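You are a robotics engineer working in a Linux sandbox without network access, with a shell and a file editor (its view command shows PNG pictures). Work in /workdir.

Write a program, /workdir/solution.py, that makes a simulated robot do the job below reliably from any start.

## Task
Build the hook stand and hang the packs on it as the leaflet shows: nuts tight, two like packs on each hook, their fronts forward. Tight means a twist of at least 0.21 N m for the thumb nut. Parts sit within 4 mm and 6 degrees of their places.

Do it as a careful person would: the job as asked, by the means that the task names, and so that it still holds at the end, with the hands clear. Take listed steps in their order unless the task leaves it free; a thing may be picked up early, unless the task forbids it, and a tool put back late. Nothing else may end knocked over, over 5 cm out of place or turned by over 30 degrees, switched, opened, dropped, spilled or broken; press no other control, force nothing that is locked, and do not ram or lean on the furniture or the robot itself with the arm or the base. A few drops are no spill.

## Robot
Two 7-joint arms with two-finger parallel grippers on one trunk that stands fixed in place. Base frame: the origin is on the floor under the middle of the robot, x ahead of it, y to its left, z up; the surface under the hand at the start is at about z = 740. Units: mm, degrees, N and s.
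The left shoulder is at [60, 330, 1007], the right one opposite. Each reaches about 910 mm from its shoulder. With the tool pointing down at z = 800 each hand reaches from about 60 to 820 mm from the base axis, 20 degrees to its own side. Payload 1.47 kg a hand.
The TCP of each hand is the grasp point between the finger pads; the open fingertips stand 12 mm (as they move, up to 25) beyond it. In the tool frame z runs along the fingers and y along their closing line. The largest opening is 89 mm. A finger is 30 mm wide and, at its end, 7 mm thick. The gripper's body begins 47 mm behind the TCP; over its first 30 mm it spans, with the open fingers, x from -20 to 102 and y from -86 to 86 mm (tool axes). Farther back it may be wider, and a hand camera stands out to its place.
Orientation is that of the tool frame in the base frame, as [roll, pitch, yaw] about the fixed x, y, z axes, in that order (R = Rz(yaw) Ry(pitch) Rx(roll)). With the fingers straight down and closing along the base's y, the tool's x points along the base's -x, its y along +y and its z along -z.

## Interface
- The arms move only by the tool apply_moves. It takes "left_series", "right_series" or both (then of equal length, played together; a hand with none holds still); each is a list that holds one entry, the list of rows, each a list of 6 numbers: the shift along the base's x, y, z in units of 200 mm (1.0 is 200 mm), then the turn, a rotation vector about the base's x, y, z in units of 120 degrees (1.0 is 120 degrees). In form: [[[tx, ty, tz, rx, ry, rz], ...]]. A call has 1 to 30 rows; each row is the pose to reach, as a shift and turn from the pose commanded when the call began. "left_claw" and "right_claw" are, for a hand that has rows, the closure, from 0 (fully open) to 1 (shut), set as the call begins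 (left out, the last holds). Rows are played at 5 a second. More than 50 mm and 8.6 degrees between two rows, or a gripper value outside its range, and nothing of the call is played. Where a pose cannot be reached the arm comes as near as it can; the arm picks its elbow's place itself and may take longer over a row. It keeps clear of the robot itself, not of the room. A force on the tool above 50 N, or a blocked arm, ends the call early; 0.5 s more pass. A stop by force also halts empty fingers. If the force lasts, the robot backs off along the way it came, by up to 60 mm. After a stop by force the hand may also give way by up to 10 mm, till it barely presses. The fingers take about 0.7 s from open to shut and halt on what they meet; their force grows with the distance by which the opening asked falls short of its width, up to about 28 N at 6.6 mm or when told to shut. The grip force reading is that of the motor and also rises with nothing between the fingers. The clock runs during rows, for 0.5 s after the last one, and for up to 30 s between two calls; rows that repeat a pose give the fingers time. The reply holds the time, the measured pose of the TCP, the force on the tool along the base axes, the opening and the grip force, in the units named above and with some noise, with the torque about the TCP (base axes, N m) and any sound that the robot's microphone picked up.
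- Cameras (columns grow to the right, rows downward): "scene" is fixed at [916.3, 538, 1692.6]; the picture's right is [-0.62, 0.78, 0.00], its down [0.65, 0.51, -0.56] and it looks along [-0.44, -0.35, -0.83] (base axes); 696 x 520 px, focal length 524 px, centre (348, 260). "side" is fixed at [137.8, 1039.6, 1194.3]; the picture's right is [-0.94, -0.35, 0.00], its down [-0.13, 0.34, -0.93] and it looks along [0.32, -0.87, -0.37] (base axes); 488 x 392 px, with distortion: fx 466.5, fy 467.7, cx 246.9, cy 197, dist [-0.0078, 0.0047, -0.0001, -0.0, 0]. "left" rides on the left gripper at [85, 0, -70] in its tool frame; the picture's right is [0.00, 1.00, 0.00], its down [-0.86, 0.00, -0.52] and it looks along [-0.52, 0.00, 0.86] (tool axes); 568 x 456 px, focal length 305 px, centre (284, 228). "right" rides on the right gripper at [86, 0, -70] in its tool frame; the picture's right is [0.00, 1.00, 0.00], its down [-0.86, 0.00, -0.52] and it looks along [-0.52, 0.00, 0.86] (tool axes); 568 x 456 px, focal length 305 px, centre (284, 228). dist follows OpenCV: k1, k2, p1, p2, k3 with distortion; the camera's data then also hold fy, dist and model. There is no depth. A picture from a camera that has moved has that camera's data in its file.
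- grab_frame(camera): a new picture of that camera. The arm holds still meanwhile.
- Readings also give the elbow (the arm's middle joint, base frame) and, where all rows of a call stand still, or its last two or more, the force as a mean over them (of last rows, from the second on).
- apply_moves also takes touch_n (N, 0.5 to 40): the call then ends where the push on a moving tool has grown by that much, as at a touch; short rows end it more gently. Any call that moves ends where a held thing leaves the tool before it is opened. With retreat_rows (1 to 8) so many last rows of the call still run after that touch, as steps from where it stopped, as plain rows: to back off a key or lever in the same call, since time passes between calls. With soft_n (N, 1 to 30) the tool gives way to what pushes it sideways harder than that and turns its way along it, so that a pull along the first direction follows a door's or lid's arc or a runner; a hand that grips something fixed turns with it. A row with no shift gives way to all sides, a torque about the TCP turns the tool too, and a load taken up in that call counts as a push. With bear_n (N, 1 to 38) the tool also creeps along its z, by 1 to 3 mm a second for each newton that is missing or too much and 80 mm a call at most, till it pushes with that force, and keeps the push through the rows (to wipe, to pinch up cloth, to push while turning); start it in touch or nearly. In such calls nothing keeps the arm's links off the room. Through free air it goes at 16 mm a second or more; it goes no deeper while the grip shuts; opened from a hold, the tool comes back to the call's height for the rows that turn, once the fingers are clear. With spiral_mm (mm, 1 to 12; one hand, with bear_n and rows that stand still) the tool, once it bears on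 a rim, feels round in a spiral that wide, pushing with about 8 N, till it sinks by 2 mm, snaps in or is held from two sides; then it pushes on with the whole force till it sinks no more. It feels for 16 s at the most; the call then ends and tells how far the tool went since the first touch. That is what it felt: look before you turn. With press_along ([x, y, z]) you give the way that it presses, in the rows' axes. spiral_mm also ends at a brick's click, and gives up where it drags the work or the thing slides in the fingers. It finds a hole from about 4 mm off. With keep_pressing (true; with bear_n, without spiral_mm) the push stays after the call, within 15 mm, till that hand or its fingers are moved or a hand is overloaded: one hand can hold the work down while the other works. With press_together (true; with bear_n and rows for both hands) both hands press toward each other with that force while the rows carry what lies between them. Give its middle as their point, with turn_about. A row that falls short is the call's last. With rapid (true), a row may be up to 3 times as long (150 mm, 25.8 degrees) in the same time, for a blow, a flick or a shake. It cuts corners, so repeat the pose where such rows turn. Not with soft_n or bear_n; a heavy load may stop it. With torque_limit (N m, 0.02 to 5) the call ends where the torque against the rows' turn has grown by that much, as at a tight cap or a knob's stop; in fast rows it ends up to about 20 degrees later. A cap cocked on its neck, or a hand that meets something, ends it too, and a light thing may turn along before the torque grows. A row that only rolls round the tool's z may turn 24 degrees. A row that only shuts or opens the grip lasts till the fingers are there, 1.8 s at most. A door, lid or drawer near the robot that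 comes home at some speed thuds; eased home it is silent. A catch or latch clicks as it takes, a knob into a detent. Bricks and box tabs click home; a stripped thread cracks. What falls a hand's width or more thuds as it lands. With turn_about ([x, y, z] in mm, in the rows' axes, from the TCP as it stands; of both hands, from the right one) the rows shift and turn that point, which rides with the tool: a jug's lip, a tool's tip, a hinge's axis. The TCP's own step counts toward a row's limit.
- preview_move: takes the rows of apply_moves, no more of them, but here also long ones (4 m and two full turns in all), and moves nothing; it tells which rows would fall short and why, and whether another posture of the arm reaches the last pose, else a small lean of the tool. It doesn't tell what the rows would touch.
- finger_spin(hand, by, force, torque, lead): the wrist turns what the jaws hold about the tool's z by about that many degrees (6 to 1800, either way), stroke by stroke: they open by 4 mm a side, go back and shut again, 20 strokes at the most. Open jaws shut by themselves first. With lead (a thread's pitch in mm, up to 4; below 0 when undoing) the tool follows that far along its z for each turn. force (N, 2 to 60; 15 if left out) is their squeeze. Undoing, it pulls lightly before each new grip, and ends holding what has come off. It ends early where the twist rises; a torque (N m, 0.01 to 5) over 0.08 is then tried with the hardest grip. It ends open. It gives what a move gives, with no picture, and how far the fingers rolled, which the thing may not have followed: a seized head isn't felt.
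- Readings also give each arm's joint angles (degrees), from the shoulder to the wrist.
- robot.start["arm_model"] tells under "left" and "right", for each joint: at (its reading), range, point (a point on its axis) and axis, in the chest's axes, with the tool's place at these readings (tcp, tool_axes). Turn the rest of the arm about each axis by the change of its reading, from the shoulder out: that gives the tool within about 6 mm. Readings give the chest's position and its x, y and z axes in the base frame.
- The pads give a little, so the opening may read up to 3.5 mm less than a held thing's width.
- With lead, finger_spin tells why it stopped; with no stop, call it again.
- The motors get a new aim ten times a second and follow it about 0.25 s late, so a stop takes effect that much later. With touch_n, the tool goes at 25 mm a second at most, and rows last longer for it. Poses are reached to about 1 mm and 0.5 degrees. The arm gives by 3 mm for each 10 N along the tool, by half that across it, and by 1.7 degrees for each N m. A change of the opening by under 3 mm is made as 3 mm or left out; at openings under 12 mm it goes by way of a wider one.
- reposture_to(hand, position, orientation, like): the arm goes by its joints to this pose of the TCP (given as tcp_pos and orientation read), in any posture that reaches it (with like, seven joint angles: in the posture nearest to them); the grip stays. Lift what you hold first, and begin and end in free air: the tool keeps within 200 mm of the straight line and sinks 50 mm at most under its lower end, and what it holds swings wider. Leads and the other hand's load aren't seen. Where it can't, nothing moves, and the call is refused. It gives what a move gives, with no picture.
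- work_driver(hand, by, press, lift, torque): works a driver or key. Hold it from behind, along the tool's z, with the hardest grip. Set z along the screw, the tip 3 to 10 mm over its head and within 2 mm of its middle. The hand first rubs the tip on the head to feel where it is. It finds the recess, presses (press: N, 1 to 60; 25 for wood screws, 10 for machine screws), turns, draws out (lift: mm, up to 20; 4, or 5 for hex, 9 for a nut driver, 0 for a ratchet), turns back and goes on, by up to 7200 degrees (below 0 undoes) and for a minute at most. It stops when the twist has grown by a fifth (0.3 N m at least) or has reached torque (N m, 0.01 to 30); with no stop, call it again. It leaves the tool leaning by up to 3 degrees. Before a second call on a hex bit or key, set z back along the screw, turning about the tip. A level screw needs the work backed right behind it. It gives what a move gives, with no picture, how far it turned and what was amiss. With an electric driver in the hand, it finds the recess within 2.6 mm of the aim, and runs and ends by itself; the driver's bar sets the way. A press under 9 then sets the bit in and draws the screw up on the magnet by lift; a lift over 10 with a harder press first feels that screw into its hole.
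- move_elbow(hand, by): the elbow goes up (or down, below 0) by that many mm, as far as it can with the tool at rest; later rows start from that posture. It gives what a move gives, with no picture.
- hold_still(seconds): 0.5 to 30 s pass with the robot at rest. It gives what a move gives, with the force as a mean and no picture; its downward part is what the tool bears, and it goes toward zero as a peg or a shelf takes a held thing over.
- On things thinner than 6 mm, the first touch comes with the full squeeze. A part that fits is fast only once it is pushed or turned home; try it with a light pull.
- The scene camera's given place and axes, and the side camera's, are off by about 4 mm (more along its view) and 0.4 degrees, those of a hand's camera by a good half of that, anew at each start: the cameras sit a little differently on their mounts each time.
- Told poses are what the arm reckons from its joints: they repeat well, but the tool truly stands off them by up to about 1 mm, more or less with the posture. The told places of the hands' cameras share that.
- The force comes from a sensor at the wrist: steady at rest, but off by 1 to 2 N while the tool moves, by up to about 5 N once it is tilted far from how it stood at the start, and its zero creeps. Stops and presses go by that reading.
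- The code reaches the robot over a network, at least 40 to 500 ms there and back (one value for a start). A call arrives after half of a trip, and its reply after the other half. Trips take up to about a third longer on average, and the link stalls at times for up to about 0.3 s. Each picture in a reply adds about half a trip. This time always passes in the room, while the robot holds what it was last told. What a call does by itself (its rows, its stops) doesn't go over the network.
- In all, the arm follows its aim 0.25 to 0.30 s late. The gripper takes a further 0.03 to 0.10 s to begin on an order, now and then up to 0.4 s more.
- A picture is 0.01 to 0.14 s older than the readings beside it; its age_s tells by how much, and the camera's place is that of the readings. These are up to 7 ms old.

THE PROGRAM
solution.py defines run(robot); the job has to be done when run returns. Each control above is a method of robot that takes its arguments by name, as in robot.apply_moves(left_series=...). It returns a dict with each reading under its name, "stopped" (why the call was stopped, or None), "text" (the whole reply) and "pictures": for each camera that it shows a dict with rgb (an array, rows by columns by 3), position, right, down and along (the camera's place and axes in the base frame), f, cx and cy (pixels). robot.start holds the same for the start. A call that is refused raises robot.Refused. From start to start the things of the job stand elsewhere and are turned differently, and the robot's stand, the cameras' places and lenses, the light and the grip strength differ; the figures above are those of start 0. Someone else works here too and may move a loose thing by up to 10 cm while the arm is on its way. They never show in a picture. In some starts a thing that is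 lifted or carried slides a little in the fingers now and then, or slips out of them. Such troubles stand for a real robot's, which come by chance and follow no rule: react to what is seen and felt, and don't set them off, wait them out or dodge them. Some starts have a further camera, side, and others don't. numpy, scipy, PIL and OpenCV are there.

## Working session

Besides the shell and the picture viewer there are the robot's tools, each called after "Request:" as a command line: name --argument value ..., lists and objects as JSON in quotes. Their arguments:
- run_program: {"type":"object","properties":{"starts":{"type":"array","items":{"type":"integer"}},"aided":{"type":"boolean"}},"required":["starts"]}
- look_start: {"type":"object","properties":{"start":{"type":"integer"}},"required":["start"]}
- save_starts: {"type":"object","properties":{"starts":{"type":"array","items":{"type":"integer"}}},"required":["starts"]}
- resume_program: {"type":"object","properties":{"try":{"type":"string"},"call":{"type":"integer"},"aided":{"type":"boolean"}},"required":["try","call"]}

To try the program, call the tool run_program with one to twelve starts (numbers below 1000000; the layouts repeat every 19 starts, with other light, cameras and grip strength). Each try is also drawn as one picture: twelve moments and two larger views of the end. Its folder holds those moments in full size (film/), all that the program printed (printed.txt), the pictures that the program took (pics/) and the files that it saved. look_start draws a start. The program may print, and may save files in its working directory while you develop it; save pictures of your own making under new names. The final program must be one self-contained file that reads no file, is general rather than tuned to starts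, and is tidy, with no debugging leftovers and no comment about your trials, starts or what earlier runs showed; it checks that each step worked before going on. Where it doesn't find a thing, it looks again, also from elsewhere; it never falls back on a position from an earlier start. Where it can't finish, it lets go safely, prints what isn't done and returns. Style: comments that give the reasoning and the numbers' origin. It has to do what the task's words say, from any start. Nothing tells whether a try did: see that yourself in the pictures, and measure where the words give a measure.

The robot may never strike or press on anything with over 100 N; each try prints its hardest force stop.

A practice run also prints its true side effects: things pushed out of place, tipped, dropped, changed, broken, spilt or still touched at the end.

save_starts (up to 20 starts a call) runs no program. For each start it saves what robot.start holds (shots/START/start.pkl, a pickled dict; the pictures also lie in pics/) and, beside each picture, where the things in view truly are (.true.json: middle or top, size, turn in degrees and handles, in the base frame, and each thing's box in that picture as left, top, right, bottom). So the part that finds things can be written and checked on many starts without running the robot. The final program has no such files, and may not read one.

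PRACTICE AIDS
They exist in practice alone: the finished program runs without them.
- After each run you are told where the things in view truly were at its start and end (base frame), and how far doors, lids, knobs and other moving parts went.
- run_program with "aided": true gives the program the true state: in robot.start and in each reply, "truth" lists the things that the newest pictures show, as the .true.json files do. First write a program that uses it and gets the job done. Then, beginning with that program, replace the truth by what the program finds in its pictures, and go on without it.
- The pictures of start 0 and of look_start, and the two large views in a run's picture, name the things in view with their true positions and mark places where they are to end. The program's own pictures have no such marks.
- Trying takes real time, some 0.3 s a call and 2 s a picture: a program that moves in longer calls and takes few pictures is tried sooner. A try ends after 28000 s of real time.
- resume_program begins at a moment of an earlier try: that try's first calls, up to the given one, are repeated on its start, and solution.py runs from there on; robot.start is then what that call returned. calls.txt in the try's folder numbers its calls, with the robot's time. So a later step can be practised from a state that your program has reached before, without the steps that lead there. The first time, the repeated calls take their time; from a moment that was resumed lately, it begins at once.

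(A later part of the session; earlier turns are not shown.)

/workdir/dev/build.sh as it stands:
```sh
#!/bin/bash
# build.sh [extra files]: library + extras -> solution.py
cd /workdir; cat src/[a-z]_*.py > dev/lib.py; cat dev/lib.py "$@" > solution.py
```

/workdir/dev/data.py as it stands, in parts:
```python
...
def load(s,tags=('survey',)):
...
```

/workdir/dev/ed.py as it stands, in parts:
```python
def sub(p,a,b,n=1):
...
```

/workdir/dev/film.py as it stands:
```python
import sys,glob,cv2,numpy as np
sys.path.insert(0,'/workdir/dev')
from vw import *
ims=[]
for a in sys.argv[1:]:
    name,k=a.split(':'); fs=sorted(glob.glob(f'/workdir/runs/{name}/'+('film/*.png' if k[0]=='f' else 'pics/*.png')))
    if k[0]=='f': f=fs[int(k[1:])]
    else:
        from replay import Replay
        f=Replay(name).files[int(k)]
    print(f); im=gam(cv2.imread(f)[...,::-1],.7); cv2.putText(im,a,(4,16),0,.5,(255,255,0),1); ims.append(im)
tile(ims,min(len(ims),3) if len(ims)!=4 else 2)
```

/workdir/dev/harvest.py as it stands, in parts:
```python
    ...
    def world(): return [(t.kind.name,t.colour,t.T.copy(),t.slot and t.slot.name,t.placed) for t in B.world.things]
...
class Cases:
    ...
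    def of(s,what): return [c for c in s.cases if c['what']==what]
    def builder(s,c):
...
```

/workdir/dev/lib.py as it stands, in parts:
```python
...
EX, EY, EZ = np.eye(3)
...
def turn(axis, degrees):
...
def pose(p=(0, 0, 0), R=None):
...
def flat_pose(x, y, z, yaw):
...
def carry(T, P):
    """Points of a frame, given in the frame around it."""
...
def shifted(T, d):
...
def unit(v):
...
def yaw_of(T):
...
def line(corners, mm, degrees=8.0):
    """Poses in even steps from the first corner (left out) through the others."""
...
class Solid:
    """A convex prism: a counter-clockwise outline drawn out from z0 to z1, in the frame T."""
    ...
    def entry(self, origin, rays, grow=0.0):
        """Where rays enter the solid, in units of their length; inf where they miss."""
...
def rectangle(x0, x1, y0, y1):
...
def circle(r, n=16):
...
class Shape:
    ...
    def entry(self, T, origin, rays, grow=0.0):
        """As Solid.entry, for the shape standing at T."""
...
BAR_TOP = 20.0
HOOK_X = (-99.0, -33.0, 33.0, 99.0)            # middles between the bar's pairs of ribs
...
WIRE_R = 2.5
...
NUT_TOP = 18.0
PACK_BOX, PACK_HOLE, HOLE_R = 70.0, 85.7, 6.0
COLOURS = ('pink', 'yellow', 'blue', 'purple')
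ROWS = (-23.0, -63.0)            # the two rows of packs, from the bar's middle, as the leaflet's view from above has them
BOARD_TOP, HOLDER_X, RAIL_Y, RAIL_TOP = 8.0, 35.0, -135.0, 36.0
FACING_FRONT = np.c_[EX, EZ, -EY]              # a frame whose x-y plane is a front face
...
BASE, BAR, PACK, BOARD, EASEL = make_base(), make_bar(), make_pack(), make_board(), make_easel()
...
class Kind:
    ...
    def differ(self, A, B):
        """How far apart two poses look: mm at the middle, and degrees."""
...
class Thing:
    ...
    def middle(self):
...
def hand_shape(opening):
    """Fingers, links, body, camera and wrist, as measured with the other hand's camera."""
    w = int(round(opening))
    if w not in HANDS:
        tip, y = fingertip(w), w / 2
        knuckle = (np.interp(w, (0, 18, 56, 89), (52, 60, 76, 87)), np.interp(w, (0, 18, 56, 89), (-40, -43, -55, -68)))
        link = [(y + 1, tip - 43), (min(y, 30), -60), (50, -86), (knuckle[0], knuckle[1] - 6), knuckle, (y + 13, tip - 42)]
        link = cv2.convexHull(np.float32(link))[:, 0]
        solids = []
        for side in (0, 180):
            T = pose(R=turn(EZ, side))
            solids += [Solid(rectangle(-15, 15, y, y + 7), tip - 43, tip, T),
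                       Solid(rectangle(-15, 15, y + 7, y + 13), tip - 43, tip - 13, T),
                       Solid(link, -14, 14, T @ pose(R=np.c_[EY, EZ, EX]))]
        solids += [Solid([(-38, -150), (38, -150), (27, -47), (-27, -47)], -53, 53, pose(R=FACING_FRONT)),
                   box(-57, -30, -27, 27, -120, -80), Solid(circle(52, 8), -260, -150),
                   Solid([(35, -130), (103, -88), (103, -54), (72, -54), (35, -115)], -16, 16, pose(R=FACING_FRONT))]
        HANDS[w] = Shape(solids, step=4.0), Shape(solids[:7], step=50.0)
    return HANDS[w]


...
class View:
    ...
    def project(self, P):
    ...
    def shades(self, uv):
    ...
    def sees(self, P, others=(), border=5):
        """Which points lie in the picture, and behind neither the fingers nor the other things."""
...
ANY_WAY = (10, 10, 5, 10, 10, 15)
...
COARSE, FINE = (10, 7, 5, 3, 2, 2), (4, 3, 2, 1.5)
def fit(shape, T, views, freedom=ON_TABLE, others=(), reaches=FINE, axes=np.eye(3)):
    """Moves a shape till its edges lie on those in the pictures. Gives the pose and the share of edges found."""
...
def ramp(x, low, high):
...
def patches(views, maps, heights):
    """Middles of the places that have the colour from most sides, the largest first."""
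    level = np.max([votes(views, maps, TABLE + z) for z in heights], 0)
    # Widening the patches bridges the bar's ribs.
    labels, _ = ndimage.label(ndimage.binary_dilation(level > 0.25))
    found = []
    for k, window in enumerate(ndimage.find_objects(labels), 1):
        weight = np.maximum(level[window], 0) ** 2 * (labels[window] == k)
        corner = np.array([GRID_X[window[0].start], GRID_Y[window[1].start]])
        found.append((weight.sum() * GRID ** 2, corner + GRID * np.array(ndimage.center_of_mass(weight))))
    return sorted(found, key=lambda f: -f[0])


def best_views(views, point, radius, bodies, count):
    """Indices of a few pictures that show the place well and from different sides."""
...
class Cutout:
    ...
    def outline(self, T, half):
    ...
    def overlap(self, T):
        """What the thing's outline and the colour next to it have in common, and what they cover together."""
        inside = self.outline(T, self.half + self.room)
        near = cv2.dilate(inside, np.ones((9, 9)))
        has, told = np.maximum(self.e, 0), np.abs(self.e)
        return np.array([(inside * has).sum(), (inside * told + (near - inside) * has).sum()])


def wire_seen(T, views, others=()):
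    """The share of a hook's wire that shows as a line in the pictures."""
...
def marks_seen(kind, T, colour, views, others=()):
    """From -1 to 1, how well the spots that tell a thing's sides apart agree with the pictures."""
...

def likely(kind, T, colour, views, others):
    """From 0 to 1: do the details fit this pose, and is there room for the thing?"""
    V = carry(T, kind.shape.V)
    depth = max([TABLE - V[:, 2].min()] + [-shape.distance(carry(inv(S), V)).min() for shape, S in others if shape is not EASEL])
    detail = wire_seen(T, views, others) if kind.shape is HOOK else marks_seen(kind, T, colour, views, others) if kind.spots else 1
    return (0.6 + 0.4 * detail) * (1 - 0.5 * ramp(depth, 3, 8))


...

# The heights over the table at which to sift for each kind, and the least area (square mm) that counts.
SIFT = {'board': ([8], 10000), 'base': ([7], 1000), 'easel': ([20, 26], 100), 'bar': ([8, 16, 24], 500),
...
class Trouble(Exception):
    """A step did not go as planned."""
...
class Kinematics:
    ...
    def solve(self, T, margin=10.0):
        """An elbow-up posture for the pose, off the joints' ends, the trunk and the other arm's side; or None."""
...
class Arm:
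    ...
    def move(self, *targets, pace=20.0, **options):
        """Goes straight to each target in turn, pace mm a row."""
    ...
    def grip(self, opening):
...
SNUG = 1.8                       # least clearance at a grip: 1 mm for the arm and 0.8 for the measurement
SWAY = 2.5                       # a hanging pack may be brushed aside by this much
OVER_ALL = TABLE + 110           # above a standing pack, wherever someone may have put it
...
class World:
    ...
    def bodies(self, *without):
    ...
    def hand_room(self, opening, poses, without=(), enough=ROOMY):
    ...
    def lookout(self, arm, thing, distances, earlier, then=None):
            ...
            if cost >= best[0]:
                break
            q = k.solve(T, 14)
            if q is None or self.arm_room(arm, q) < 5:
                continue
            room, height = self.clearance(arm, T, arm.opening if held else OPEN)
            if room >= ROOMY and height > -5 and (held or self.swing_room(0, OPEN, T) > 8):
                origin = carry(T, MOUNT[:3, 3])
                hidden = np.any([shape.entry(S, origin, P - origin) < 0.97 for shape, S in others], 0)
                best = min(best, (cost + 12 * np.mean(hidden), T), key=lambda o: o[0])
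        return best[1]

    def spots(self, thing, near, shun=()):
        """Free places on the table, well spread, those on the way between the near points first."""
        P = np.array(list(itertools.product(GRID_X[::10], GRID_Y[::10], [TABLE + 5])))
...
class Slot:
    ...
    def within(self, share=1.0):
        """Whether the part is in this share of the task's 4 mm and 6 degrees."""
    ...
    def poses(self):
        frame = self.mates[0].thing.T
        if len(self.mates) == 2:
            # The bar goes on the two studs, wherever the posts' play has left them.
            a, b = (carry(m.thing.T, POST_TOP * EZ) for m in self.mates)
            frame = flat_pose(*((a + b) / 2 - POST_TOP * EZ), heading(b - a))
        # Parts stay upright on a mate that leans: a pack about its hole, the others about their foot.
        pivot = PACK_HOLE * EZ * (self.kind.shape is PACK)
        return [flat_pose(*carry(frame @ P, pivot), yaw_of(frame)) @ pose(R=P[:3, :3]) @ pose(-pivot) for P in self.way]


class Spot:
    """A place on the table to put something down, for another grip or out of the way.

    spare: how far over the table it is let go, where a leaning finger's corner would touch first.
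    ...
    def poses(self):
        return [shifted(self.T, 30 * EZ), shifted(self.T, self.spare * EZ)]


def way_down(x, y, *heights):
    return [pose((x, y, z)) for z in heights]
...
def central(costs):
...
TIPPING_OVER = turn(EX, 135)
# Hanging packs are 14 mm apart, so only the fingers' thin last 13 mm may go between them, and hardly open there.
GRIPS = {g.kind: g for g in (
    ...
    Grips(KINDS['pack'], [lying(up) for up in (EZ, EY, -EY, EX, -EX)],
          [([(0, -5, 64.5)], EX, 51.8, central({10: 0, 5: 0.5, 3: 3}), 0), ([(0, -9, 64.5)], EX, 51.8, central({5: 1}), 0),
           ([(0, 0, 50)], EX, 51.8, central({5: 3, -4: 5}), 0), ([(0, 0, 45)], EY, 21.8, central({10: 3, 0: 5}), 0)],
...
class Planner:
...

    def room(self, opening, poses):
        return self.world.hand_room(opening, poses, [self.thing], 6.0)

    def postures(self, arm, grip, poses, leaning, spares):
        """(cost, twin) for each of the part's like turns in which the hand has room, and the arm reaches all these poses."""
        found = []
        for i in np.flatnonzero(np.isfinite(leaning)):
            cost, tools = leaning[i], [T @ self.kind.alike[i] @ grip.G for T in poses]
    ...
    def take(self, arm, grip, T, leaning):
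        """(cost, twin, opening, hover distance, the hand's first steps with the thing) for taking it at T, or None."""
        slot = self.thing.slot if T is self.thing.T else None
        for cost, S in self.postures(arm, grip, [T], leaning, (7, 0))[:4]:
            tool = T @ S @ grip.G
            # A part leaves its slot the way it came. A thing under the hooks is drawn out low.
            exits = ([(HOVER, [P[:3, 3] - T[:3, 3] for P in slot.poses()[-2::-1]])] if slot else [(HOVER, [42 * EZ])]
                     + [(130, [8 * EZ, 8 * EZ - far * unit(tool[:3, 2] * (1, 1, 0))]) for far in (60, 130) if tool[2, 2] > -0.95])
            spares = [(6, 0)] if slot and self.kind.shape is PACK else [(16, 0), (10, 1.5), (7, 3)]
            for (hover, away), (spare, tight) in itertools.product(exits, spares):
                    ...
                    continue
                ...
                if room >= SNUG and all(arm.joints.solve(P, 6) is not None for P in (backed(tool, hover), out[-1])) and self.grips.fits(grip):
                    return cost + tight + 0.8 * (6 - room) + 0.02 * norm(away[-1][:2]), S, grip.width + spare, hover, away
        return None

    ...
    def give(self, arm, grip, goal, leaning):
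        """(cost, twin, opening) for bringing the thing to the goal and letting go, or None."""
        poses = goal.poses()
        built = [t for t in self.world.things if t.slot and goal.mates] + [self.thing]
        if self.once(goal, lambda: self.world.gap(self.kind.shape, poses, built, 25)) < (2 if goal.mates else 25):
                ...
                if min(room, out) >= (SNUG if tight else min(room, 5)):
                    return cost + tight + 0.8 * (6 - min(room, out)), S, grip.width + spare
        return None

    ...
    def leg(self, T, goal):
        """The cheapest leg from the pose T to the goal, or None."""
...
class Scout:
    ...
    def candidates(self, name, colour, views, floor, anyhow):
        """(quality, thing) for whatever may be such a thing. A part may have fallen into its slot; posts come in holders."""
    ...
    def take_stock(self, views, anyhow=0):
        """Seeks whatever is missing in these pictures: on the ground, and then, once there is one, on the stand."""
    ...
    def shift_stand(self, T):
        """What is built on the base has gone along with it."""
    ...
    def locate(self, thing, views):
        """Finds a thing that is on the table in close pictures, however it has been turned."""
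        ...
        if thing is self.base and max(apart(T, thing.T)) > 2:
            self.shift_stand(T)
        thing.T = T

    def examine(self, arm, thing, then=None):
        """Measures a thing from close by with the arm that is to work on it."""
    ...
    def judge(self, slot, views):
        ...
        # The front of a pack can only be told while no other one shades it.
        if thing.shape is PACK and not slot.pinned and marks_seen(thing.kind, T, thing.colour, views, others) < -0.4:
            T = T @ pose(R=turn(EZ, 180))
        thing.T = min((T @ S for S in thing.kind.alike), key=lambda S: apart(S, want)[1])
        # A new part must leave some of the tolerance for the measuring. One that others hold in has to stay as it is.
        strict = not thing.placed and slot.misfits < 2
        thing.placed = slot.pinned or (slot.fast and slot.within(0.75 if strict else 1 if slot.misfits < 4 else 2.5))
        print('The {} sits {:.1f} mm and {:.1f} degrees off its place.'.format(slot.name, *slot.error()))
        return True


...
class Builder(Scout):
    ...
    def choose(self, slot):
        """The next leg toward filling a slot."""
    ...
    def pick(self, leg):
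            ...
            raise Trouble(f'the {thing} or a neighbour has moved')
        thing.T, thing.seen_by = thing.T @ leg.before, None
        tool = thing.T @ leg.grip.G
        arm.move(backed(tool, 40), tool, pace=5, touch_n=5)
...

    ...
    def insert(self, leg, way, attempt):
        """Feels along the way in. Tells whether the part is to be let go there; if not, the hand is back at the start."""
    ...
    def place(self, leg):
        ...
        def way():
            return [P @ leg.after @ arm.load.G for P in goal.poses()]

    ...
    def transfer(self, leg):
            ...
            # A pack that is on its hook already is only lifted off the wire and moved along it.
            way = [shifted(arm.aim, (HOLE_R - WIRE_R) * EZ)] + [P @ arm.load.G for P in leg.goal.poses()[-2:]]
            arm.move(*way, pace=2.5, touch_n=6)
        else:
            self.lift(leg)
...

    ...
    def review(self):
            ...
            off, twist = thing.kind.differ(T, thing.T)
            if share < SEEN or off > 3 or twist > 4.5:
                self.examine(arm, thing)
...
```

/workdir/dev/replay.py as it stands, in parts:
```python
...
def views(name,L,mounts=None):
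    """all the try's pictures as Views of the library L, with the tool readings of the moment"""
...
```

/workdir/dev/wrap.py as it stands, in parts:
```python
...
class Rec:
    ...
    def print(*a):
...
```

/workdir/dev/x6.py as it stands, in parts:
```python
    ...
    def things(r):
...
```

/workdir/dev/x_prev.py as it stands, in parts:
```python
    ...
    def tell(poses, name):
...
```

View /tmp/a.png

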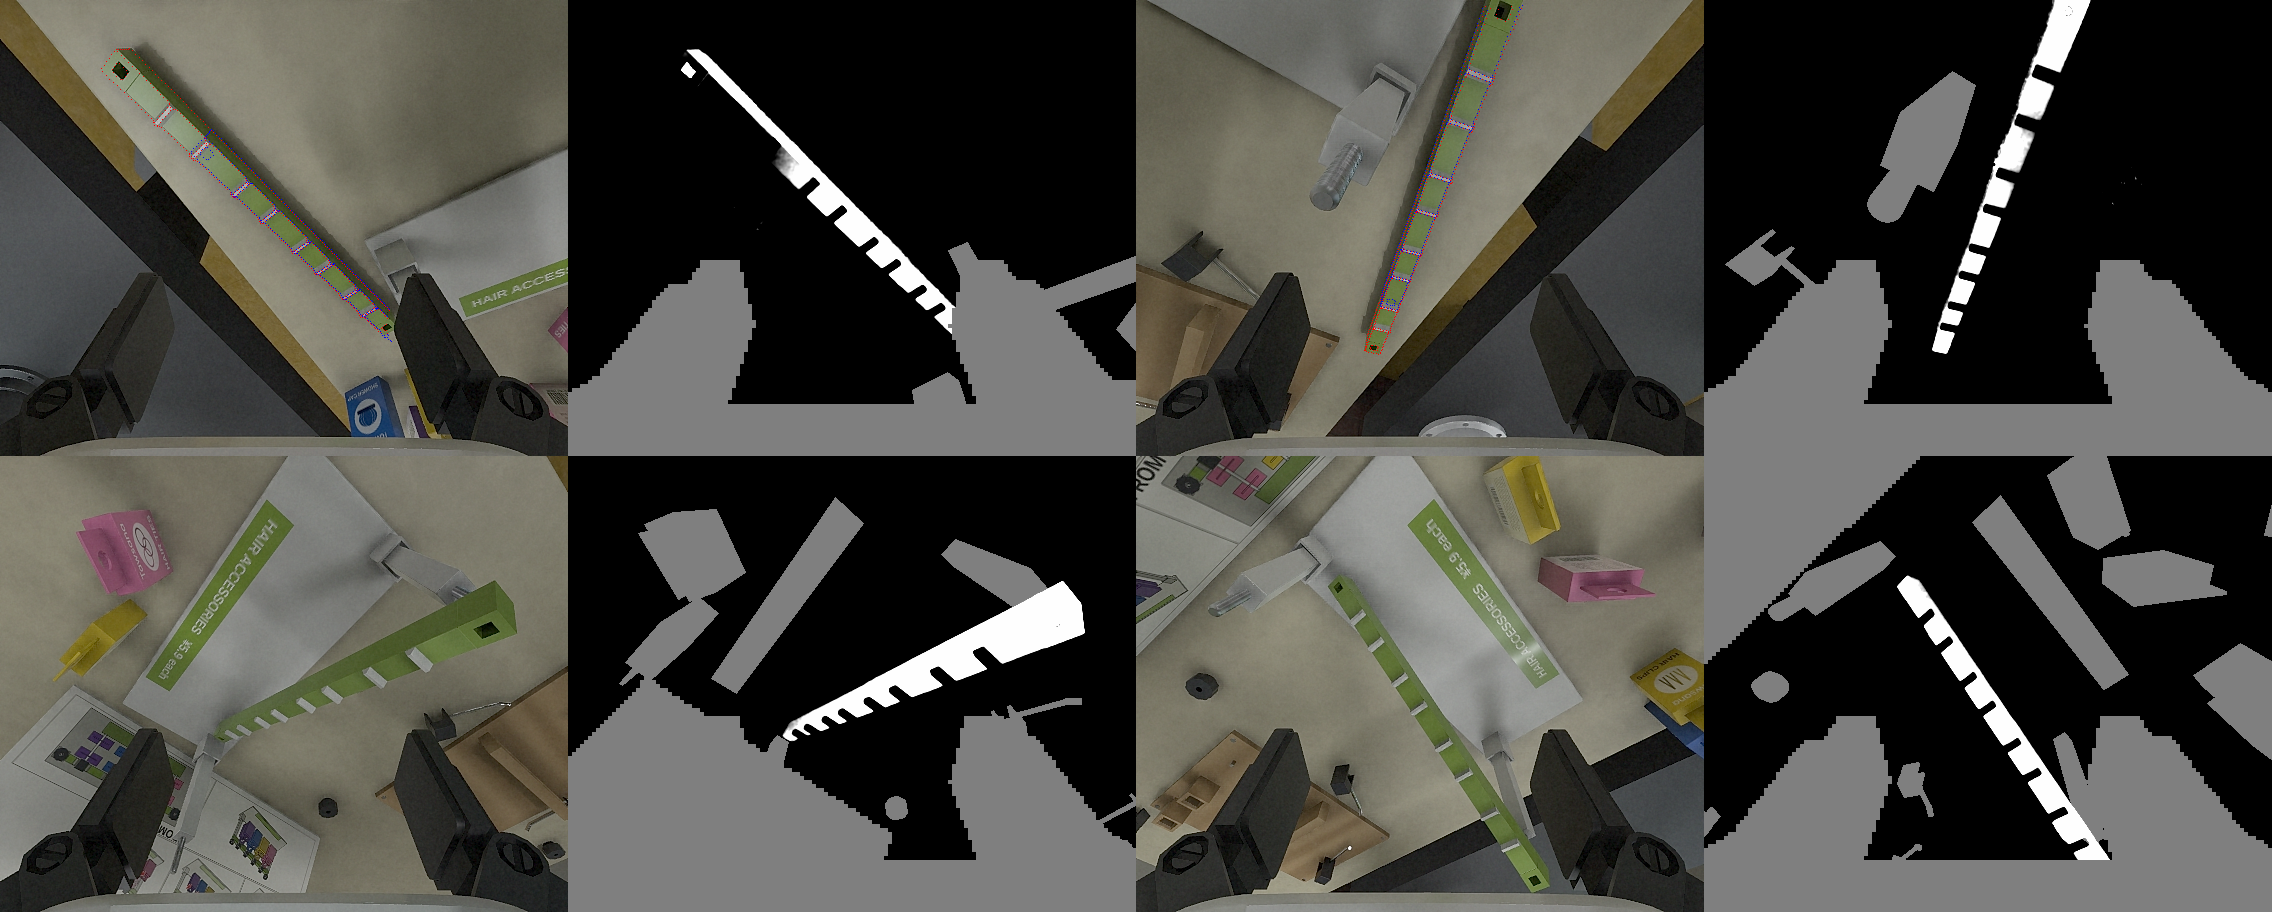

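```bash
cd /workdir && cat dev/ed.py && cat > /tmp/e1.py <<'EOF'
import sys; sys.path.insert(0,'dev'); from ed import *
# finger profile
sub(B,'''    """Fingers, links, body, camera and wrist, as measured with the other hand's camera."""''',
'''    """Fingers, links, body, camera and wrist, as measured with the other hand's camera and by touch."""''')
sub(B,"knuckle, (y + 13, tip - 42)]","knuckle, (y + 14, tip - 42)]")
sub(B,"Solid(rectangle(-15, 15, y + 7, y + 13), tip - 43, tip - 13, T)","Solid(rectangle(-15, 15, y + 7, y + 14), tip - 43, tip - 7.5, T)")
sub(B,'''PACK_BOX, PACK_HOLE, HOLE_R = 70.0, 85.7, 6.0
''','''PACK_BOX, PACK_HOLE, HOLE_R = 70.0, 85.7, 6.0
DISC_Z, DISC_R = 37.0, 18.0      # the white disc on a pack's front
''')
# the bar's ends, and a leaning bar
sub(D,'''        near = cv2.dilate(inside, np.ones((9, 9)))
''','''        near = cv2.dilate(inside, np.ones((9, 9)))
        if self.kind.shape is BAR:
            # The ribs also fit one pitch further along, so colour beyond the ends weighs heavily.
            for x in (HOOK_X[0] - HOOK_X[1], HOOK_X[1] - HOOK_X[0]):
                near += 4 * (near == 0) * self.outline(T @ pose(x * EX), self.half + self.room)
''')
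sub(D,'''def likely(kind, T, colour, views, others):''','''def front_seen(T, views, others):
    """Above 0 if a pack's front is where T has it, below 0 if it is reversed, and about 0 if the pictures do not tell.

    The glossy faces mirror their surroundings, which may hide or feign the colour, but does not feign the disc's rim.
    """
    total = 0.0
    for view, side in itertools.product(views, (-1, 1)):
        face = T @ pose((0, 10.9 * side, DISC_Z), FACING_FRONT)
        facing = side * unit(view.origin - face[:3, 3]) @ T[:3, 1]
        rims = []
        for z in (-3, 0, 3) if facing > 0.12 else ():
            inner, outer = (carry(face, np.c_[circle(DISC_R + d, 24) + (0, z), np.zeros(24)]) for d in (-2.5, 2.5))
            ok = view.sees(inner, others) & view.sees(outer, others)
            if ok.sum() >= 14:
                a, b = (view.shades(view.project(P[ok])[None])[0] for P in (inner, outer))
                rims.append(np.median(2 * np.log(a / b), 0).max())
        if rims:
            # A front's disc is over 20 % brighter than its ground in one channel; a back shows under 10 %, as glare may.
            total -= side * (ramp(max(rims), 0.13, 0.24) - 0.6 * ramp(max(rims), 0.09, 0.05) * ramp(facing, 0.18, 0.28))
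    return total


def faced(T, views, others):
    """A pack's pose, turned round if the pictures say so."""
    return T @ pose(R=turn(EZ, 180)) if front_seen(T, views, others) < -0.4 else T


def likely(kind, T, colour, views, others):''')
sub(D,'''# The heights over the table at which to sift''','''def leaning_bars(views, maps, known):
    """A guess at a bar that leans in any way, from the largest green streak in each picture."""
    streaks, lines = [], []
    for view, e in zip(views, maps):
        labels, count = ndimage.label(ndimage.binary_dilation(e > 0.5, iterations=4))
        rows, columns = np.nonzero((labels == np.bincount(labels[e > 0.5], minlength=1).argmax()) & (e > 0.5))
        if len(rows) > 300:
            rays = unit(view.rays(np.c_[columns, rows]))
            streaks.append((len(rows), view.origin, rays, np.linalg.svd(rays, full_matrices=False)[2][2]))
    # A streak spans a plane with its camera, and the bar lies where two such planes meet.
    for (_, a, A, m), (_, b, B, n) in itertools.combinations(sorted(streaks, key=lambda s: -s[0])[:6], 2):
        if abs(m @ n) < 0.96:
            d = unit(np.cross(m, n))
            P = np.vstack([o + rays * (normal @ (other - o)) / (rays @ normal)[:, None] for o, rays, other, normal in ((a, A, b, n), (b, B, a, m))])
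            p = np.linalg.solve([m, n, d], [m @ a, n @ b, 0])
            first, last = np.percentile(P @ d, (1, 99))
            lines.append((abs(last - first - 2 * BAR.high[0]), p + (first + last) / 2 * d, d))
    guesses, others = [], [(t.shape, t.T) for t in known]
    for _, p, d in sorted(lines, key=lambda line: line[0])[:2]:
        y, near = unit(np.cross(EZ, d)), [views[i] for i in best_views(views, p, BAR.radius, others, 4)]
        guesses += [fit(BAR, pose(p, np.c_[d, y, np.cross(d, y)] @ turn(EX, a)) @ pose((x, 0, -BAR_TOP / 2)), near, ANY_WAY, others, COARSE[1:5])
                    for a, x in itertools.product(range(0, 360, 45), (-12, 0, 12)) if near]
    return [T for T, share in sorted(guesses, key=lambda g: -g[1])[:1]]


# The heights over the table at which to sift''')
sub(D,'''    found = []
    for xy, *how in [(T[:2, 3], floor_of''','''    if names == ['bar'] and anyhow:
        seeds = list(seeds) + leaning_bars(views, maps, known)
    found = []
    for xy, *how in [(T[:2, 3], floor_of''')
# letting go of packs
sub(F,"SWAY = 2.5                       # a hanging pack may be brushed aside by this much",
      "SWAY = 4.2                       # if need be, a hanging pack is brushed aside by this much, less SNUG")
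sub(F,'''        return [flat_pose(*carry(frame @ P, pivot), yaw_of(frame)) @ pose(R=P[:3, :3]) @ pose(-pivot) for P in self.way]
''','''        return [flat_pose(*carry(frame @ P, pivot), yaw_of(frame)) @ pose(R=P[:3, :3]) @ pose(-pivot) for P in self.way]

    def carried(self):
        """The poses that the hand brings the part through. A pack sinks its last 3.5 mm by itself, clear of the fingers."""
        return self.poses()[:-1] if self.kind.shape is PACK else self.poses()
''')
sub(F,'''        return [shifted(self.T, 30 * EZ), shifted(self.T, self.spare * EZ)]
''','''        return [shifted(self.T, 30 * EZ), shifted(self.T, self.spare * EZ)]

    carried = poses
''')
sub(F,"# Hanging packs are 14 mm apart, so only the fingers' thin last 13 mm may go between them, and hardly open there.",
      "# Hanging packs are 14 mm apart, so only the fingers' thin last 7.5 mm may go between them, and hardly open there.")
sub(F,"central({10: 0, 5: 0.5, 3: 3}), 0), ([(0, -9, 64.5)], EX, 51.8, central({5: 1}), 0),","central({10: 0, 4: 0.5, 1: 6}), 0), ([(0, -9, 64.5)], EX, 51.8, central({4: 1, 1: 6.5}), 0),")
sub(F,'''    def room(self, opening, poses):
        return self.world.hand_room(opening, poses, [self.thing], 6.0)
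''','''    def room(self, opening, poses):
        return self.world.hand_room(opening, poses, [self.thing], 6.0)

    def cramp(self, room, in_slot):
        """The cost of having little room. Between hanging packs it means that a neighbour is brushed."""
        return (6 - room) * (3.0 if in_slot and self.kind.shape is PACK else 0.8)
''')
sub(F,"return cost + tight + 0.8 * (6 - room) + 0.02","return cost + tight + self.cramp(room, slot) + 0.02")
sub(F,"return cost + tight + 0.8 * (6 - min(room, out)), S","return cost + tight + self.cramp(min(room, out), goal.mates), S")
sub(F,'''        poses = goal.poses()
        built =''','''        poses = goal.carried()
        built =''')
sub(F,'''                hidden = np.any([shape.entry(S, origin, P - origin) < 0.97 for shape, S in others], 0)
                best = min(best, (cost + 12 * np.mean(hidden), T), key=lambda o: o[0])
''','''                hidden = np.any([shape.entry(S, origin, P - origin) < 0.97 for shape, S in others], 0)
                # One picture must show a face of a pack well, and of a hanging one its front.
                facing = unit([origin, *(v.origin for v in earlier)] - point) @ thing.T[:3, 1]
                edge_on = thing.shape is PACK and len(earlier) > 0 and max(-facing if thing.slot else abs(facing)) < 0.33
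                best = min(best, (cost + 12 * np.mean(hidden) + 6 * edge_on, T), key=lambda o: o[0])
''')
sub(G,'''            self.shift_stand(T)
        thing.T = T

    def examine''','''            self.shift_stand(T)
        thing.T = faced(T, views, self.world.bodies(thing)) if thing.shape is PACK else T

    def examine''')
sub(G,'''        if thing.shape is PACK and not slot.pinned and marks_seen(thing.kind, T, thing.colour, views, others) < -0.4:
            T = T @ pose(R=turn(EZ, 180))
''','''        if thing.shape is PACK and not slot.pinned:
            T = faced(T, views, others)
''')
sub(G,'''        # A new part must leave some of the tolerance for the measuring. One that others hold in has to stay as it is.
        strict = not thing.placed and slot.misfits < 2
        thing.placed = slot.pinned or (slot.fast and slot.within(0.75 if strict else 1 if slot.misfits < 4 else 2.5))
''','''        # Some of the tolerance is left for the measuring, till setting the part anew has not helped. One that others hold in stays.
        share = 2.5 if slot.misfits >= 4 else 1 if slot.misfits >= 2 else 0.85 if thing.placed else 0.75
        thing.placed = slot.pinned or (slot.fast and slot.within(share))
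''')
sub(H,'''        thing.T, thing.seen_by = thing.T @ leg.before, None
''','''        if thing.shape is PACK and front_seen(thing.T, [view], self.world.bodies(thing)) < -0.7:
            thing.T = thing.T @ pose(R=turn(EZ, 180))
            raise Trouble(f'the {thing} faces the other way')
        thing.T, thing.seen_by = thing.T @ leg.before, None
''')
sub(H,"return [P @ leg.after @ arm.load.G for P in goal.poses()]","return [P @ leg.after @ arm.load.G for P in goal.carried()]")
sub(H,'''            way = [shifted(arm.aim, (HOLE_R - WIRE_R) * EZ)] + [P @ arm.load.G for P in leg.goal.poses()[-2:]]
            arm.move(*way, pace=2.5, touch_n=6)
''','''            arm.move(shifted(arm.aim, (HOLE_R - WIRE_R) * EZ), leg.goal.carried()[-1] @ arm.load.G, pace=2.5, touch_n=6)
''')
sub(H,"off > 3 or twist > 4.5","off > 2.5 or twist > 4")
EOF
python3 /tmp/e1.py && bash dev/build.sh dev/wrap.py && cat dev/t_stock.py
```

```text
def sub(p,a,b,n=1):
    s=open(p).read(); assert s.count(a)>=1,(p,a); open(p,'w').write(s.replace(a,b) if n==0 else s.replace(a,b,n))
def between(p,a,b,new):
    s=open(p).read(); i=s.index(a); j=s.index(b,i) if b else len(s); open(p,'w').write(s[:i]+new+s[j:])
A,B,C,D,E,F,G,H=['/workdir/src/'+n+'.py' for n in 'a_geom b_parts c_fit d_find e_arm f_plan g_scout h_build'.split()]
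"""first survey of recorded tries (or old survey sets by number) -> what is found, against the truth"""
import sys,time; sys.path.insert(0,'/workdir/dev')
from replay import *
import lib as L
from lib import *
import data
NAMES={'base':'base','post':'post','crossbar':'bar','saddle':'hook','pack':'pack'}
def stock(name):
    if name.isdigit():
        d,cams,vs=data.load(int(name)); vs=[v for v in vs if v.tag=='survey']; start,truth=d['start'],d['truth']
    else:
        vs,cams,R=views(name,L); vs=vs[:20]; start=R.start; truth=start.get('truth',[])
    class S: pass
    S.start=start; B=Builder(S)
    for a in B.arms: a.camera=cams[a.name]; a.camera.table=table_colour([v for v in vs if v.name==a.name])
    B.world.table=table_outline(vs); B.find_base(vs)
    return B,vs,truth,start
if __name__=='__main__':
  for name in sys.argv[1:]:
    t0=time.process_time(); B,vs,truth,start=stock(name)
    if not B.base: print(name,'NO BASE'); continue
    Q={}; f0=B.candidates
    def f(*a):
        for q,t in f0(*a): Q[t]=q; yield q,t
    B.candidates=f; B.take_stock(vs)
    err=[]
    for t in truth:
        k=next(v for a,v in NAMES.items() if a in t['name']); c=np.array(t['centre'])
        e=min([norm(carry(x.T,x.shape.middle)-c) for x in B.all(k)]+[999])
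        if e>3.5: err.append((k,round(e,1)))
    low=sorted((round(q,2),str(t)) for t,q in Q.items() if t in B.world.things)[:3]; rej=sorted(((round(q,2),str(t)) for t,q in Q.items() if t not in B.world.things),reverse=True)[:3]
    print(name,'missing',[k for k in STOCK if B.missing(*k)],'err',err,'low',low,'rej',rej,'posts',[round(q,2) for t,q in Q.items() if t.shape is POST],'nuts',[(*t.middle.round().astype(int).tolist(),round(tilt_of(t.T))) for t in B.all('nut')],f'{time.process_time()-t0:.0f}s'.replace('np.float64',''),flush=True)
    if name.isdigit(): pickle.dump(dict(start=start,table=B.world.table.V[:4,:2],things=[(t.kind.name,t.colour,t.T) for t in B.world.things]),open(f'/workdir/dev/world{name}.pkl','wb'))
```

```bash
cd /workdir && cat > dev/t_regress.py <<'EOF'
"""harvested locate and judge cases of packs and bars, with the present code"""
import sys; sys.path.insert(0,'/workdir/dev')
from harvest import *
import lib as L
from lib import *
import glob,os
L.print=lambda *a:None
for f in sorted(glob.glob('/workdir/dev/cases/*.pkl')):
    name=os.path.basename(f)[:-4]
    if name<'016': continue
    C=Cases(name,L); ev=[]
    for c in C.cases:
        if c['what'] not in('locate','judge','remeasure') or c['thing'] is None or 'T' not in c: continue
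        kind=c['world'][c['thing']][0]
        if kind not in('pack','bar'): continue
        B=C.builder(c); t=B.world.things[c['thing']]; vs=[C.view(B,i) for i in c['views']]
        if kind=='pack':
            e=front_seen(c['T'],vs,B.world.bodies(t)); ev.append(e)
            if e<-.1: print(name,c['what'],c['views'],t,c.get('slot'),round(e,2),'pinned' if t.slot and t.slot.pinned else '',[round(front_seen(c['T'],[v],B.world.bodies(t)),2) for v in vs])
        elif c['what']=='locate':
            try: B.locate(t,vs)
            except Trouble: print(name,'bar lost',c['views']); continue
            if t.kind.differ(t.T,c['T'])[0]>1: print(name,'bar',c['views'],t.T[:3,3].round(),'was',c['T'][:3,3].round())
    print(name,len(ev),'untold',sum(abs(e)<.3 for e in ev),flush=True)
C=Cases('024_start207',L)
for c in C.of('stock')[2:]:
    B=C.builder(c); vs=[C.view(B,i) for i in c['views']]; import time; t0=time.time()
    r=B.candidates('bar','green',vs,0,300); print(c['views'][0],len(vs),[(round(q,2),t.middle.round(),t.T[2,:3].round(2)) for q,t in r[:2]],round(time.time()-t0,1))
B.take_stock(vs,300); slot=B.slots[2]; B.active=B.arms[0]
for a in B.arms: a.aim=a.T=a.parking
leg=B.choose(slot); print(leg.arm.name,leg.thing,getattr(leg.goal,'name','spot'),leg.cost,leg.grip.G[:3,3],leg.away)
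EOF
(python3 dev/t_regress.py > /tmp/r1.txt 2>&1 &) ; time python3 dev/t_plan.py 0 1 2 3 4 6 8 9 12 13 14 16 17 18; sleep 20; cat /tmp/r1.txt
```

```text
0 Lo5 Lo3 Lb5 Ln4 Ln6 Lh5 Lh5 Lh8[8/8] Lh>spot34[60/30](3s) Lh>spot23[23/68] Lh2 Lp11[15/16] Lp7[0/1] Lp6[0/1] Lp8[0/1] Rp11[0/1] Rp7[0/1] Rp8[0/1] Rp7[0/1]
1 Lo5 Lo9[15/15](2s) Lb5 Ln6 Ln>spot5 Rn11 Lh11(2s) Lh6 Lh11(2s) Lh>spot12[15/15](3s) Lh7[15/15] Rp14[8/9] Rp8[0/1] Rp8[0/1] Rp9[0/1] Rp4[0/1] Rp5[0/1] Rp5[0/1] Rp7[0/1]
2 Lo5 Lo10[23/23](3s) Lb5 Ln6 Ln>spot7 Rn11 Rh7 Rh11 Lh13 Lh12[15/15] Rp12[0/1] Rp7[0/1] Rp8[0/1] Rp9[0/1] Rp4[0/1] Rp7[0/1] Rp5[0/1] Rp5[0/1]
3 Lo5 Lo3 Lb5 Ln6 Ln12 Lh5 Lh5 Lh6 Lh6 Rp14[8/9] Rp8[0/1] Rp9[0/1] Rp9[0/1] Rp4[0/1] Rp5[0/1] Rp11[7/6] Rp6[0/1]
4 Lo5 Lo14[30/30](8s) Lb10[7/8] Ln4 Ln>spot9[8/8] Rn11 Lh11 Lh10[7/8](3s) Lh>spot5(5s) Lh8[15/15](2s) Lh>spot33[53/53](3s) Rh12(2s) Rp9[8/9] Rp8[0/1] Rp8[0/1] Rp7[0/1](2s) Rp5[0/1] Rp7[0/1] Rp6[0/1] Rp11[8/6]
6 Lo5 Lo6[8/8] Lb5 Ln4 Rn12 Rh7[2/0] Rh6 Lh14[8/8] Lh7[8/8] Lp9[0/1] Rp11[0/1] Rp8[0/1] Rp9[0/1] Rp6[0/1] Rp6[0/1] Rp15[7/6] Rp5[0/1]
8 Lo5 Lo3 Lb5 Ln4 Ln5 Lh5 Lh6[9/0] Lh>spot13(2s) Lh3 Lh>spot11 Lh2 Rp14[7/9] Rp8[0/1] Rp8[0/1] Rp9[0/1] Rp8[15/16] Rp6[0/1] Rp5[0/1] Rp7[0/1]
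9 Lo7 Lo3 Lb5 Rn12 Ln>spot^34[60/30] Ln1 Lh6 Lh6 Lh6 Lh11 Rp14[0/1] Rp8[0/1] Rp8[0/1] Rp>spot7[7/8](4s) Rp6[0/1] Rp4[0/1] Rp7[0/1] Rp7[0/1] Rp13[7/6]
12 Lo22[45/45](25s) Lo3 Lb12[15/15] Ln>spot5 Rn11 Ln10 Rh13[2/0](5s) Rh8[7/8](2s) Rh11[15/15] Lh15 Rp13[0/1] Rp18[8/6](3s) Rp7[0/1] Rp11[0/1] Rp6[7/6] Rp>spot3(4s) Rp8[8/6] Rp11[7/6] Rp>spot5[1/0](6s) Rp9[8/6]
13 Lo5 Lo14[30/30](8s) Lb9[8/8] Ln4 Ln>spot^30[38/53] Rn11 Lh10 Lh8 Lh14[15/15] Lh>spot27[38/53] Rh12 Rp9[0/1] Rp23[8/6](4s) Rp8[0/1] Rp7[0/1](2s) Rp4[0/1] Rp>spot32[45/45](10s) Rp2[0/1] Rp5[0/1] Rp11[0/1]
14 Lo5 Lo3 Lb5 Ln4 Ln5 Lh6 Lh6 Lh10 Lh>spot13[15/15](5s) Lh>spot21[30/60](2s) Lh2 Rp14[0/1] Rp8[0/1](2s) Rp8[0/1] Rp9[0/1] Rp4[0/1] Rp16[15/14] Rp6[0/1] Rp5[0/1]
16 Lo5 Lo9[15/15] Lb5 Ln4 Ln>spot5 Rn11 Lh10 Lh5 Lh6 Lh>spot7 Lh6[8/8] Rp14[7/9] Rp8[0/1] Rp8[0/1] Rp10[0/1] Rp5[0/1] Rp5[0/1] Rp6[0/1] Rp6[0/1]
17 Lo5 Lo4 Lb5 Ln4 Ln>spot5 Rn12 Rh8 Lh13 Lh7[8/8] Lh>spot6(3s) Lh2 Lp10[0/1] Lp6[0/1] Lp6[0/1] Rp14[0/1] Rp6[0/1] Rp8[0/1] Rp7[0/1] Rp9[8/9]
18 Lo11[23/22](6s) Lo3 Lb5 Ln>spot5 Rn11 Rn>spot10 Rn3 Rh7 Rh6 Rh10[7/8] Lh12 Rp12[8/9] Rp6[0/1] Rp6[0/1] Rp9[0/1](2s) Rp5[0/1] Rp6[0/1] Rp7[0/1] Rp>spot3(5s) Rp3[0/1]
016_start1 26 untold 3
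016_start10 28 untold 2
016_start11 10 untold 1
016_start13 37 untold 10
016_start15 0 untold 0
016_start16 30 untold 5
016_start17 28 untold 1
016_start18 33 untold 5
016_start2 38 untold 10
016_start4 0 untold 0
018_start11 52 untold 7
018_start22 45 untold 1
018_start26 42 untold 5
018_start55 30 untold 0
021_start11 29 untold 1
021_start57 25 untold 2
021_start58 24 untold 0
021_start71 0 untold 0
021_start81 26 untold 2
022_start102 0 untold 0
022_start105 0 untold 0
022_start107 0 untold 0
022_start109 0 untold 0
024_start200 25 untold 0
024_start201 remeasure [144] yellow pack None -1.0  [np.float64(-1.0)]
024_start201 judge [146, 147] yellow pack front yellow pack -0.46  [np.float64(0.14), np.float64(-0.6)]
024_start201 30 untold 2
024_start207 bar [40, 41] [295.  48. 740.] was [309. -17. 740.]
024_start207 0 untold 0
50 3 [(np.float64(0.63), array([488., -27., 834.]), array([ 0.51, -0.  ,  0.86])), (np.float64(0.12), array([514., -27., 819.]), array([-0.51,  0.  , -0.86]))] 10.4
50 6 [(np.float64(0.68), array([488., -27., 834.]), array([-0.51, -0.  ,  0.86])), (np.float64(0.03), array([544., -35., 819.]), array([-0.42,  0.21, -0.88]))] 15.5
56 18 [(np.float64(0.35), array([487., -26., 835.]), array([-0.51, -0.02, -0.86])), (np.float64(0.08), array([546., -54., 823.]), array([ 0.3 , -0.69, -0.65]))] 15.9
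74 18 [(np.float64(0.42), array([487., -26., 835.]), array([-0.51,  0.  ,  0.86])), (np.float64(0.08), array([545., -54., 823.]), array([ 0.29, -0.71, -0.64]))] 16.1
left bar crossbar 9.495697316317141 [ 4.78579924  0.         27.86084592] [array([ 0.,  0., 42.])]
real	3m47.705s
user	3m46.793s
sys	0m0.054s
```

```bash
cd /workdir && python3 - <<'EOF'
import sys; sys.path.insert(0,'dev'); from ed import *
sub(D,"if front_seen(T, views, others) < -0.4 else T","if front_seen(T, views, others) < -0.25 else T")
EOF
sed -n 1,30p runs/024_start201/log.txt | cut -c1-170; grep -h "Setback\|not where" runs/024_*/log.txt | sed 's/\[.*\] //' | sort | uniq -c | sort -rn
```

```text
[130s c82 p24] left post [558. 351. 748.] -> left post cost 0.2 tilts 0 0 G [  0.   0. 123.] cpu 52
[166s c104 p28] The left post sits 0.2 mm and 0.8 degrees off its place.
[172s c110 p30] left post [556. 280. 748.] -> right post cost 1.0 tilts 0 0 G [  0.   0. 123.] cpu 54
[210s c132 p34] The right post sits 0.7 mm and 0.5 degrees off its place.
[218s c138 p36] left bar [277. -85. 740.] -> crossbar cost 2.0 tilts 0 0 G [ 0.  0. 28.] cpu 58
[252s c160 p40] The crossbar sits 0.9 mm and 0.3 degrees off its place.
[260s c166 p42] left nut [ 595. -105.  740.] -> left nut cost 1.7 tilts 0 0 G [ 0.  0. 29.] cpu 61
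[286s c178 p44]    stop: apply_moves stopped in row 10 (left hand): the force on the tool changed by as much as was asked; the 
[443s c183 p44]    stop: finger_spin the twist at the wrist rose to the torque asked for
[452s c192 p46] The left nut sits 1.7 mm and 0.2 degrees off its place.
[463s c198 p48] left nut [467. 373. 748.] -> spot cost 3.8 tilts 3 0 G [ 0.  0. 29.] cpu 69
[488s c209 p50]    stop: apply_moves stopped in row 12 (left hand): the force on the tool changed by as much as was asked; the 
[495s c213 p51]    stop: apply_moves stopped in row 12 (left hand): the force on the tool changed by as much as was asked; the 
[504s c219 p53]    in hand [0. 0. 0.] [0. 0. 0.] True
[508s c220 p53]    stop: apply_moves stopped in row 12 (left hand): the force on the tool changed by as much as was asked; the 
[517s c226 p55]    in hand [0. 0. 0.] [0. 0. 0.] True
[521s c227 p55]    stop: apply_moves stopped in row 12 (left hand): the force on the tool changed by as much as was asked; the 
[530s c233 p57]    in hand [0. 0. 0.] [0. 0. 0.] True
[534s c234 p57]    stop: apply_moves stopped in row 13 (left hand): the force on the tool changed by as much as was asked; the 
[543s c240 p59]    in hand [0. 0. 0.] [0. 0. 0.] True
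[547s c241 p59]    stop: apply_moves stopped in row 13 (left hand): the force on the tool changed by as much as was asked; the 
[550s c243 p59] Setback: the nut does not go in.
[556s c246 p59]    stop: apply_moves stopped in row 11 (left hand): the force on the tool changed by as much as was asked; the 
[566s c255 p61]    examine nut: moved 9.3 mm 1 deg, up [-0.  0.  1.]
[582s c263 p63] The right post sits 1.0 mm and 1.4 degrees off its place.
[590s c269 p65] right nut [594. -53. 740.] -> right nut cost 2.1 tilts 0 0 G [ 0.  0. 29.] cpu 81
[620s c283 p68]    in hand [0. 0. 0.] [0. 0. 0.] True
[623s c284 p68]    stop: apply_moves stopped in row 11 (right hand): the force on the tool changed by as much as was asked; the
[780s c289 p68]    stop: finger_spin the twist at the wrist rose to the torque asked for
[790s c298 p70] The right nut sits 1.3 mm and 0.4 degrees off its place.
      8 Setback: there was no part for the crossbar.
      4 The hook is not where it was.
      4 Setback: the hook slipped out of the fingers.
      3 The post is not where it was.
      3 The nut is not where it was.
      3 Setback: the nut slipped out of the fingers.
      2 The blue pack is not where it was.
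      2 Setback: the post slipped out of the fingers.
      2 Setback: the blue pack slipped out of the fingers.
      1 The bar is not where it was.
      1 Setback: the right post is not to be seen in its place.
      1 Setback: the nut does not go in.
      1 Setback: the left arm finds no way.
      1 Setback: the fingers did not get hold of the bar.
      1 Setback: the crossbar is not to be seen in its place.
      1 Setback: the bar does not go in.
```

```bash
cd /workdir && python3 dev/calls.py 024_start201 193 222 20; python3 dev/film.py 024_start201:46 024_start201:47 024_start201:48 024_start201:49 024_start201:51 024_start201:52
```

```text
194 apply_ 8 [ -50.7  237.4 -103.4] {} tcp [447.2 338.2 891.5] F [-0.3  0.6  0.7] open 88.8 g 0.1  
195 pic 46
197 apply_ 15 [55.5 20.2  0. ] {} tcp [503.1 358.5 891.5] F [-0.4  0.8  0.5] open 88.8 g 0.1  
198 pic 47
199 apply_ 2 [0. 0. 0.] {'left_claw': 43.0} tcp [503.  358.4 891.5] F [-0.2  0.7  0.6] open 42.7 g 0.0  
201 apply_ 4 [-34.8   9.7 -59.9] {} tcp [467.9 368.3 832.1] F [-0.3  0.7  1. ] open 42.7 g 0.0  
202 pic 48
203 apply_ 13 [ -1.1   3.1 -55. ] {'touch_n': 5} tcp [467.1 371.9 776.7] F [0.  0.8 0.8] open 42.7 g 0.1  
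204 apply_ 2 [0. 0. 0.] {'left_claw': 19.0} tcp [467.  371.8 776.7] F [0.  0.9 0.5] open 28.1 g 21.0  
205 apply_ 7 [ 0.  0. 42.] {'touch_n': 8} tcp [466.6 371.4 818.7] F [-0.4  0.6  0.5] open 28.1 g 20.4  
207 apply_ 28 [ 132.8 -421.1  -19.6] {} tcp [600.  -49.6 798.8] F [-0.3  0.3  0.3] open 26.4 g 23.6  
208 pic 49
209 apply_ 13 [ -0.   -0.  -32.9] {'touch_n': 7} tcp [600.3 -50.2 775.4] F [-0.3  0.8  0.8] open 26.4 g 23.5 stopped in row 12 (l 
210 apply_ 5 [-0.1  0.2  7.1] {} tcp [599.9 -49.5 782.5] F [-0.2  0.2  0.3] open 26.4 g 24.0  
211 apply_ 6 [-0.  -0.2 16.7] {'touch_n': 5} tcp [599.6 -49.6 799.4] F [-0.5  0.5  0.2] open 26.4 g 24.5  
212 pic 50
213 apply_ 13 [  0.   0. -33.] {'touch_n': 7} tcp [600.3 -50.1 775.2] F [-0.3  0.6  0.3] open 26.4 g 24.4 stopped in row 12 (l 
214 apply_ 5 [-0.1  0.1  7.2] {} tcp [599.7 -49.8 782.4] F [0.1 0.5 0.7] open 26.4 g 24.0  
215 apply_ 6 [ 0.2  0.1 16.8] {'touch_n': 5} tcp [599.8 -49.8 799.2] F [0.  0.4 0.3] open 26.4 g 23.9  
216 pic 51
217 apply_ 9 [ -0.  -20.   25.1] {'touch_n': 5} tcp [600.2 -69.6 824. ] F [0.1 0.8 0.3] open 26.4 g 24.4  
218 pic 52
219 apply_ 9 [  0.   20.  -25.1] {'touch_n': 5} tcp [599.9 -49.1 799.6] F [-0.4  0.8  0.7] open 26.4 g 24.1  
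220 apply_ 13 [  0.1  -1.2 -33. ] {'touch_n': 7} tcp [600.6 -50.8 775.1] F [-0.3  0.5  0.7] open 26.4 g 23.5 stopped in row 12 (l 
221 apply_ 5 [-0.2 -0.   7.2] {} tcp [599.7 -50.5 782. ] F [-0.1  0.6 -0.2] open 26.4 g 23.3  
222 apply_ 6 [ 0.3 -0.4 17.2] {'touch_n': 5} tcp [600.  -50.9 799.3] F [-0.2  0.5  0.6] open 26.4 g 23.8  
/workdir/runs/024_start201/pics/228_left.png
/workdir/runs/024_start201/pics/231_left.png
/workdir/runs/024_start201/pics/236_left.png
/workdir/runs/024_start201/pics/242_left.png
/workdir/runs/024_start201/pics/251_left.png
/workdir/runs/024_start201/pics/253_left.png
```

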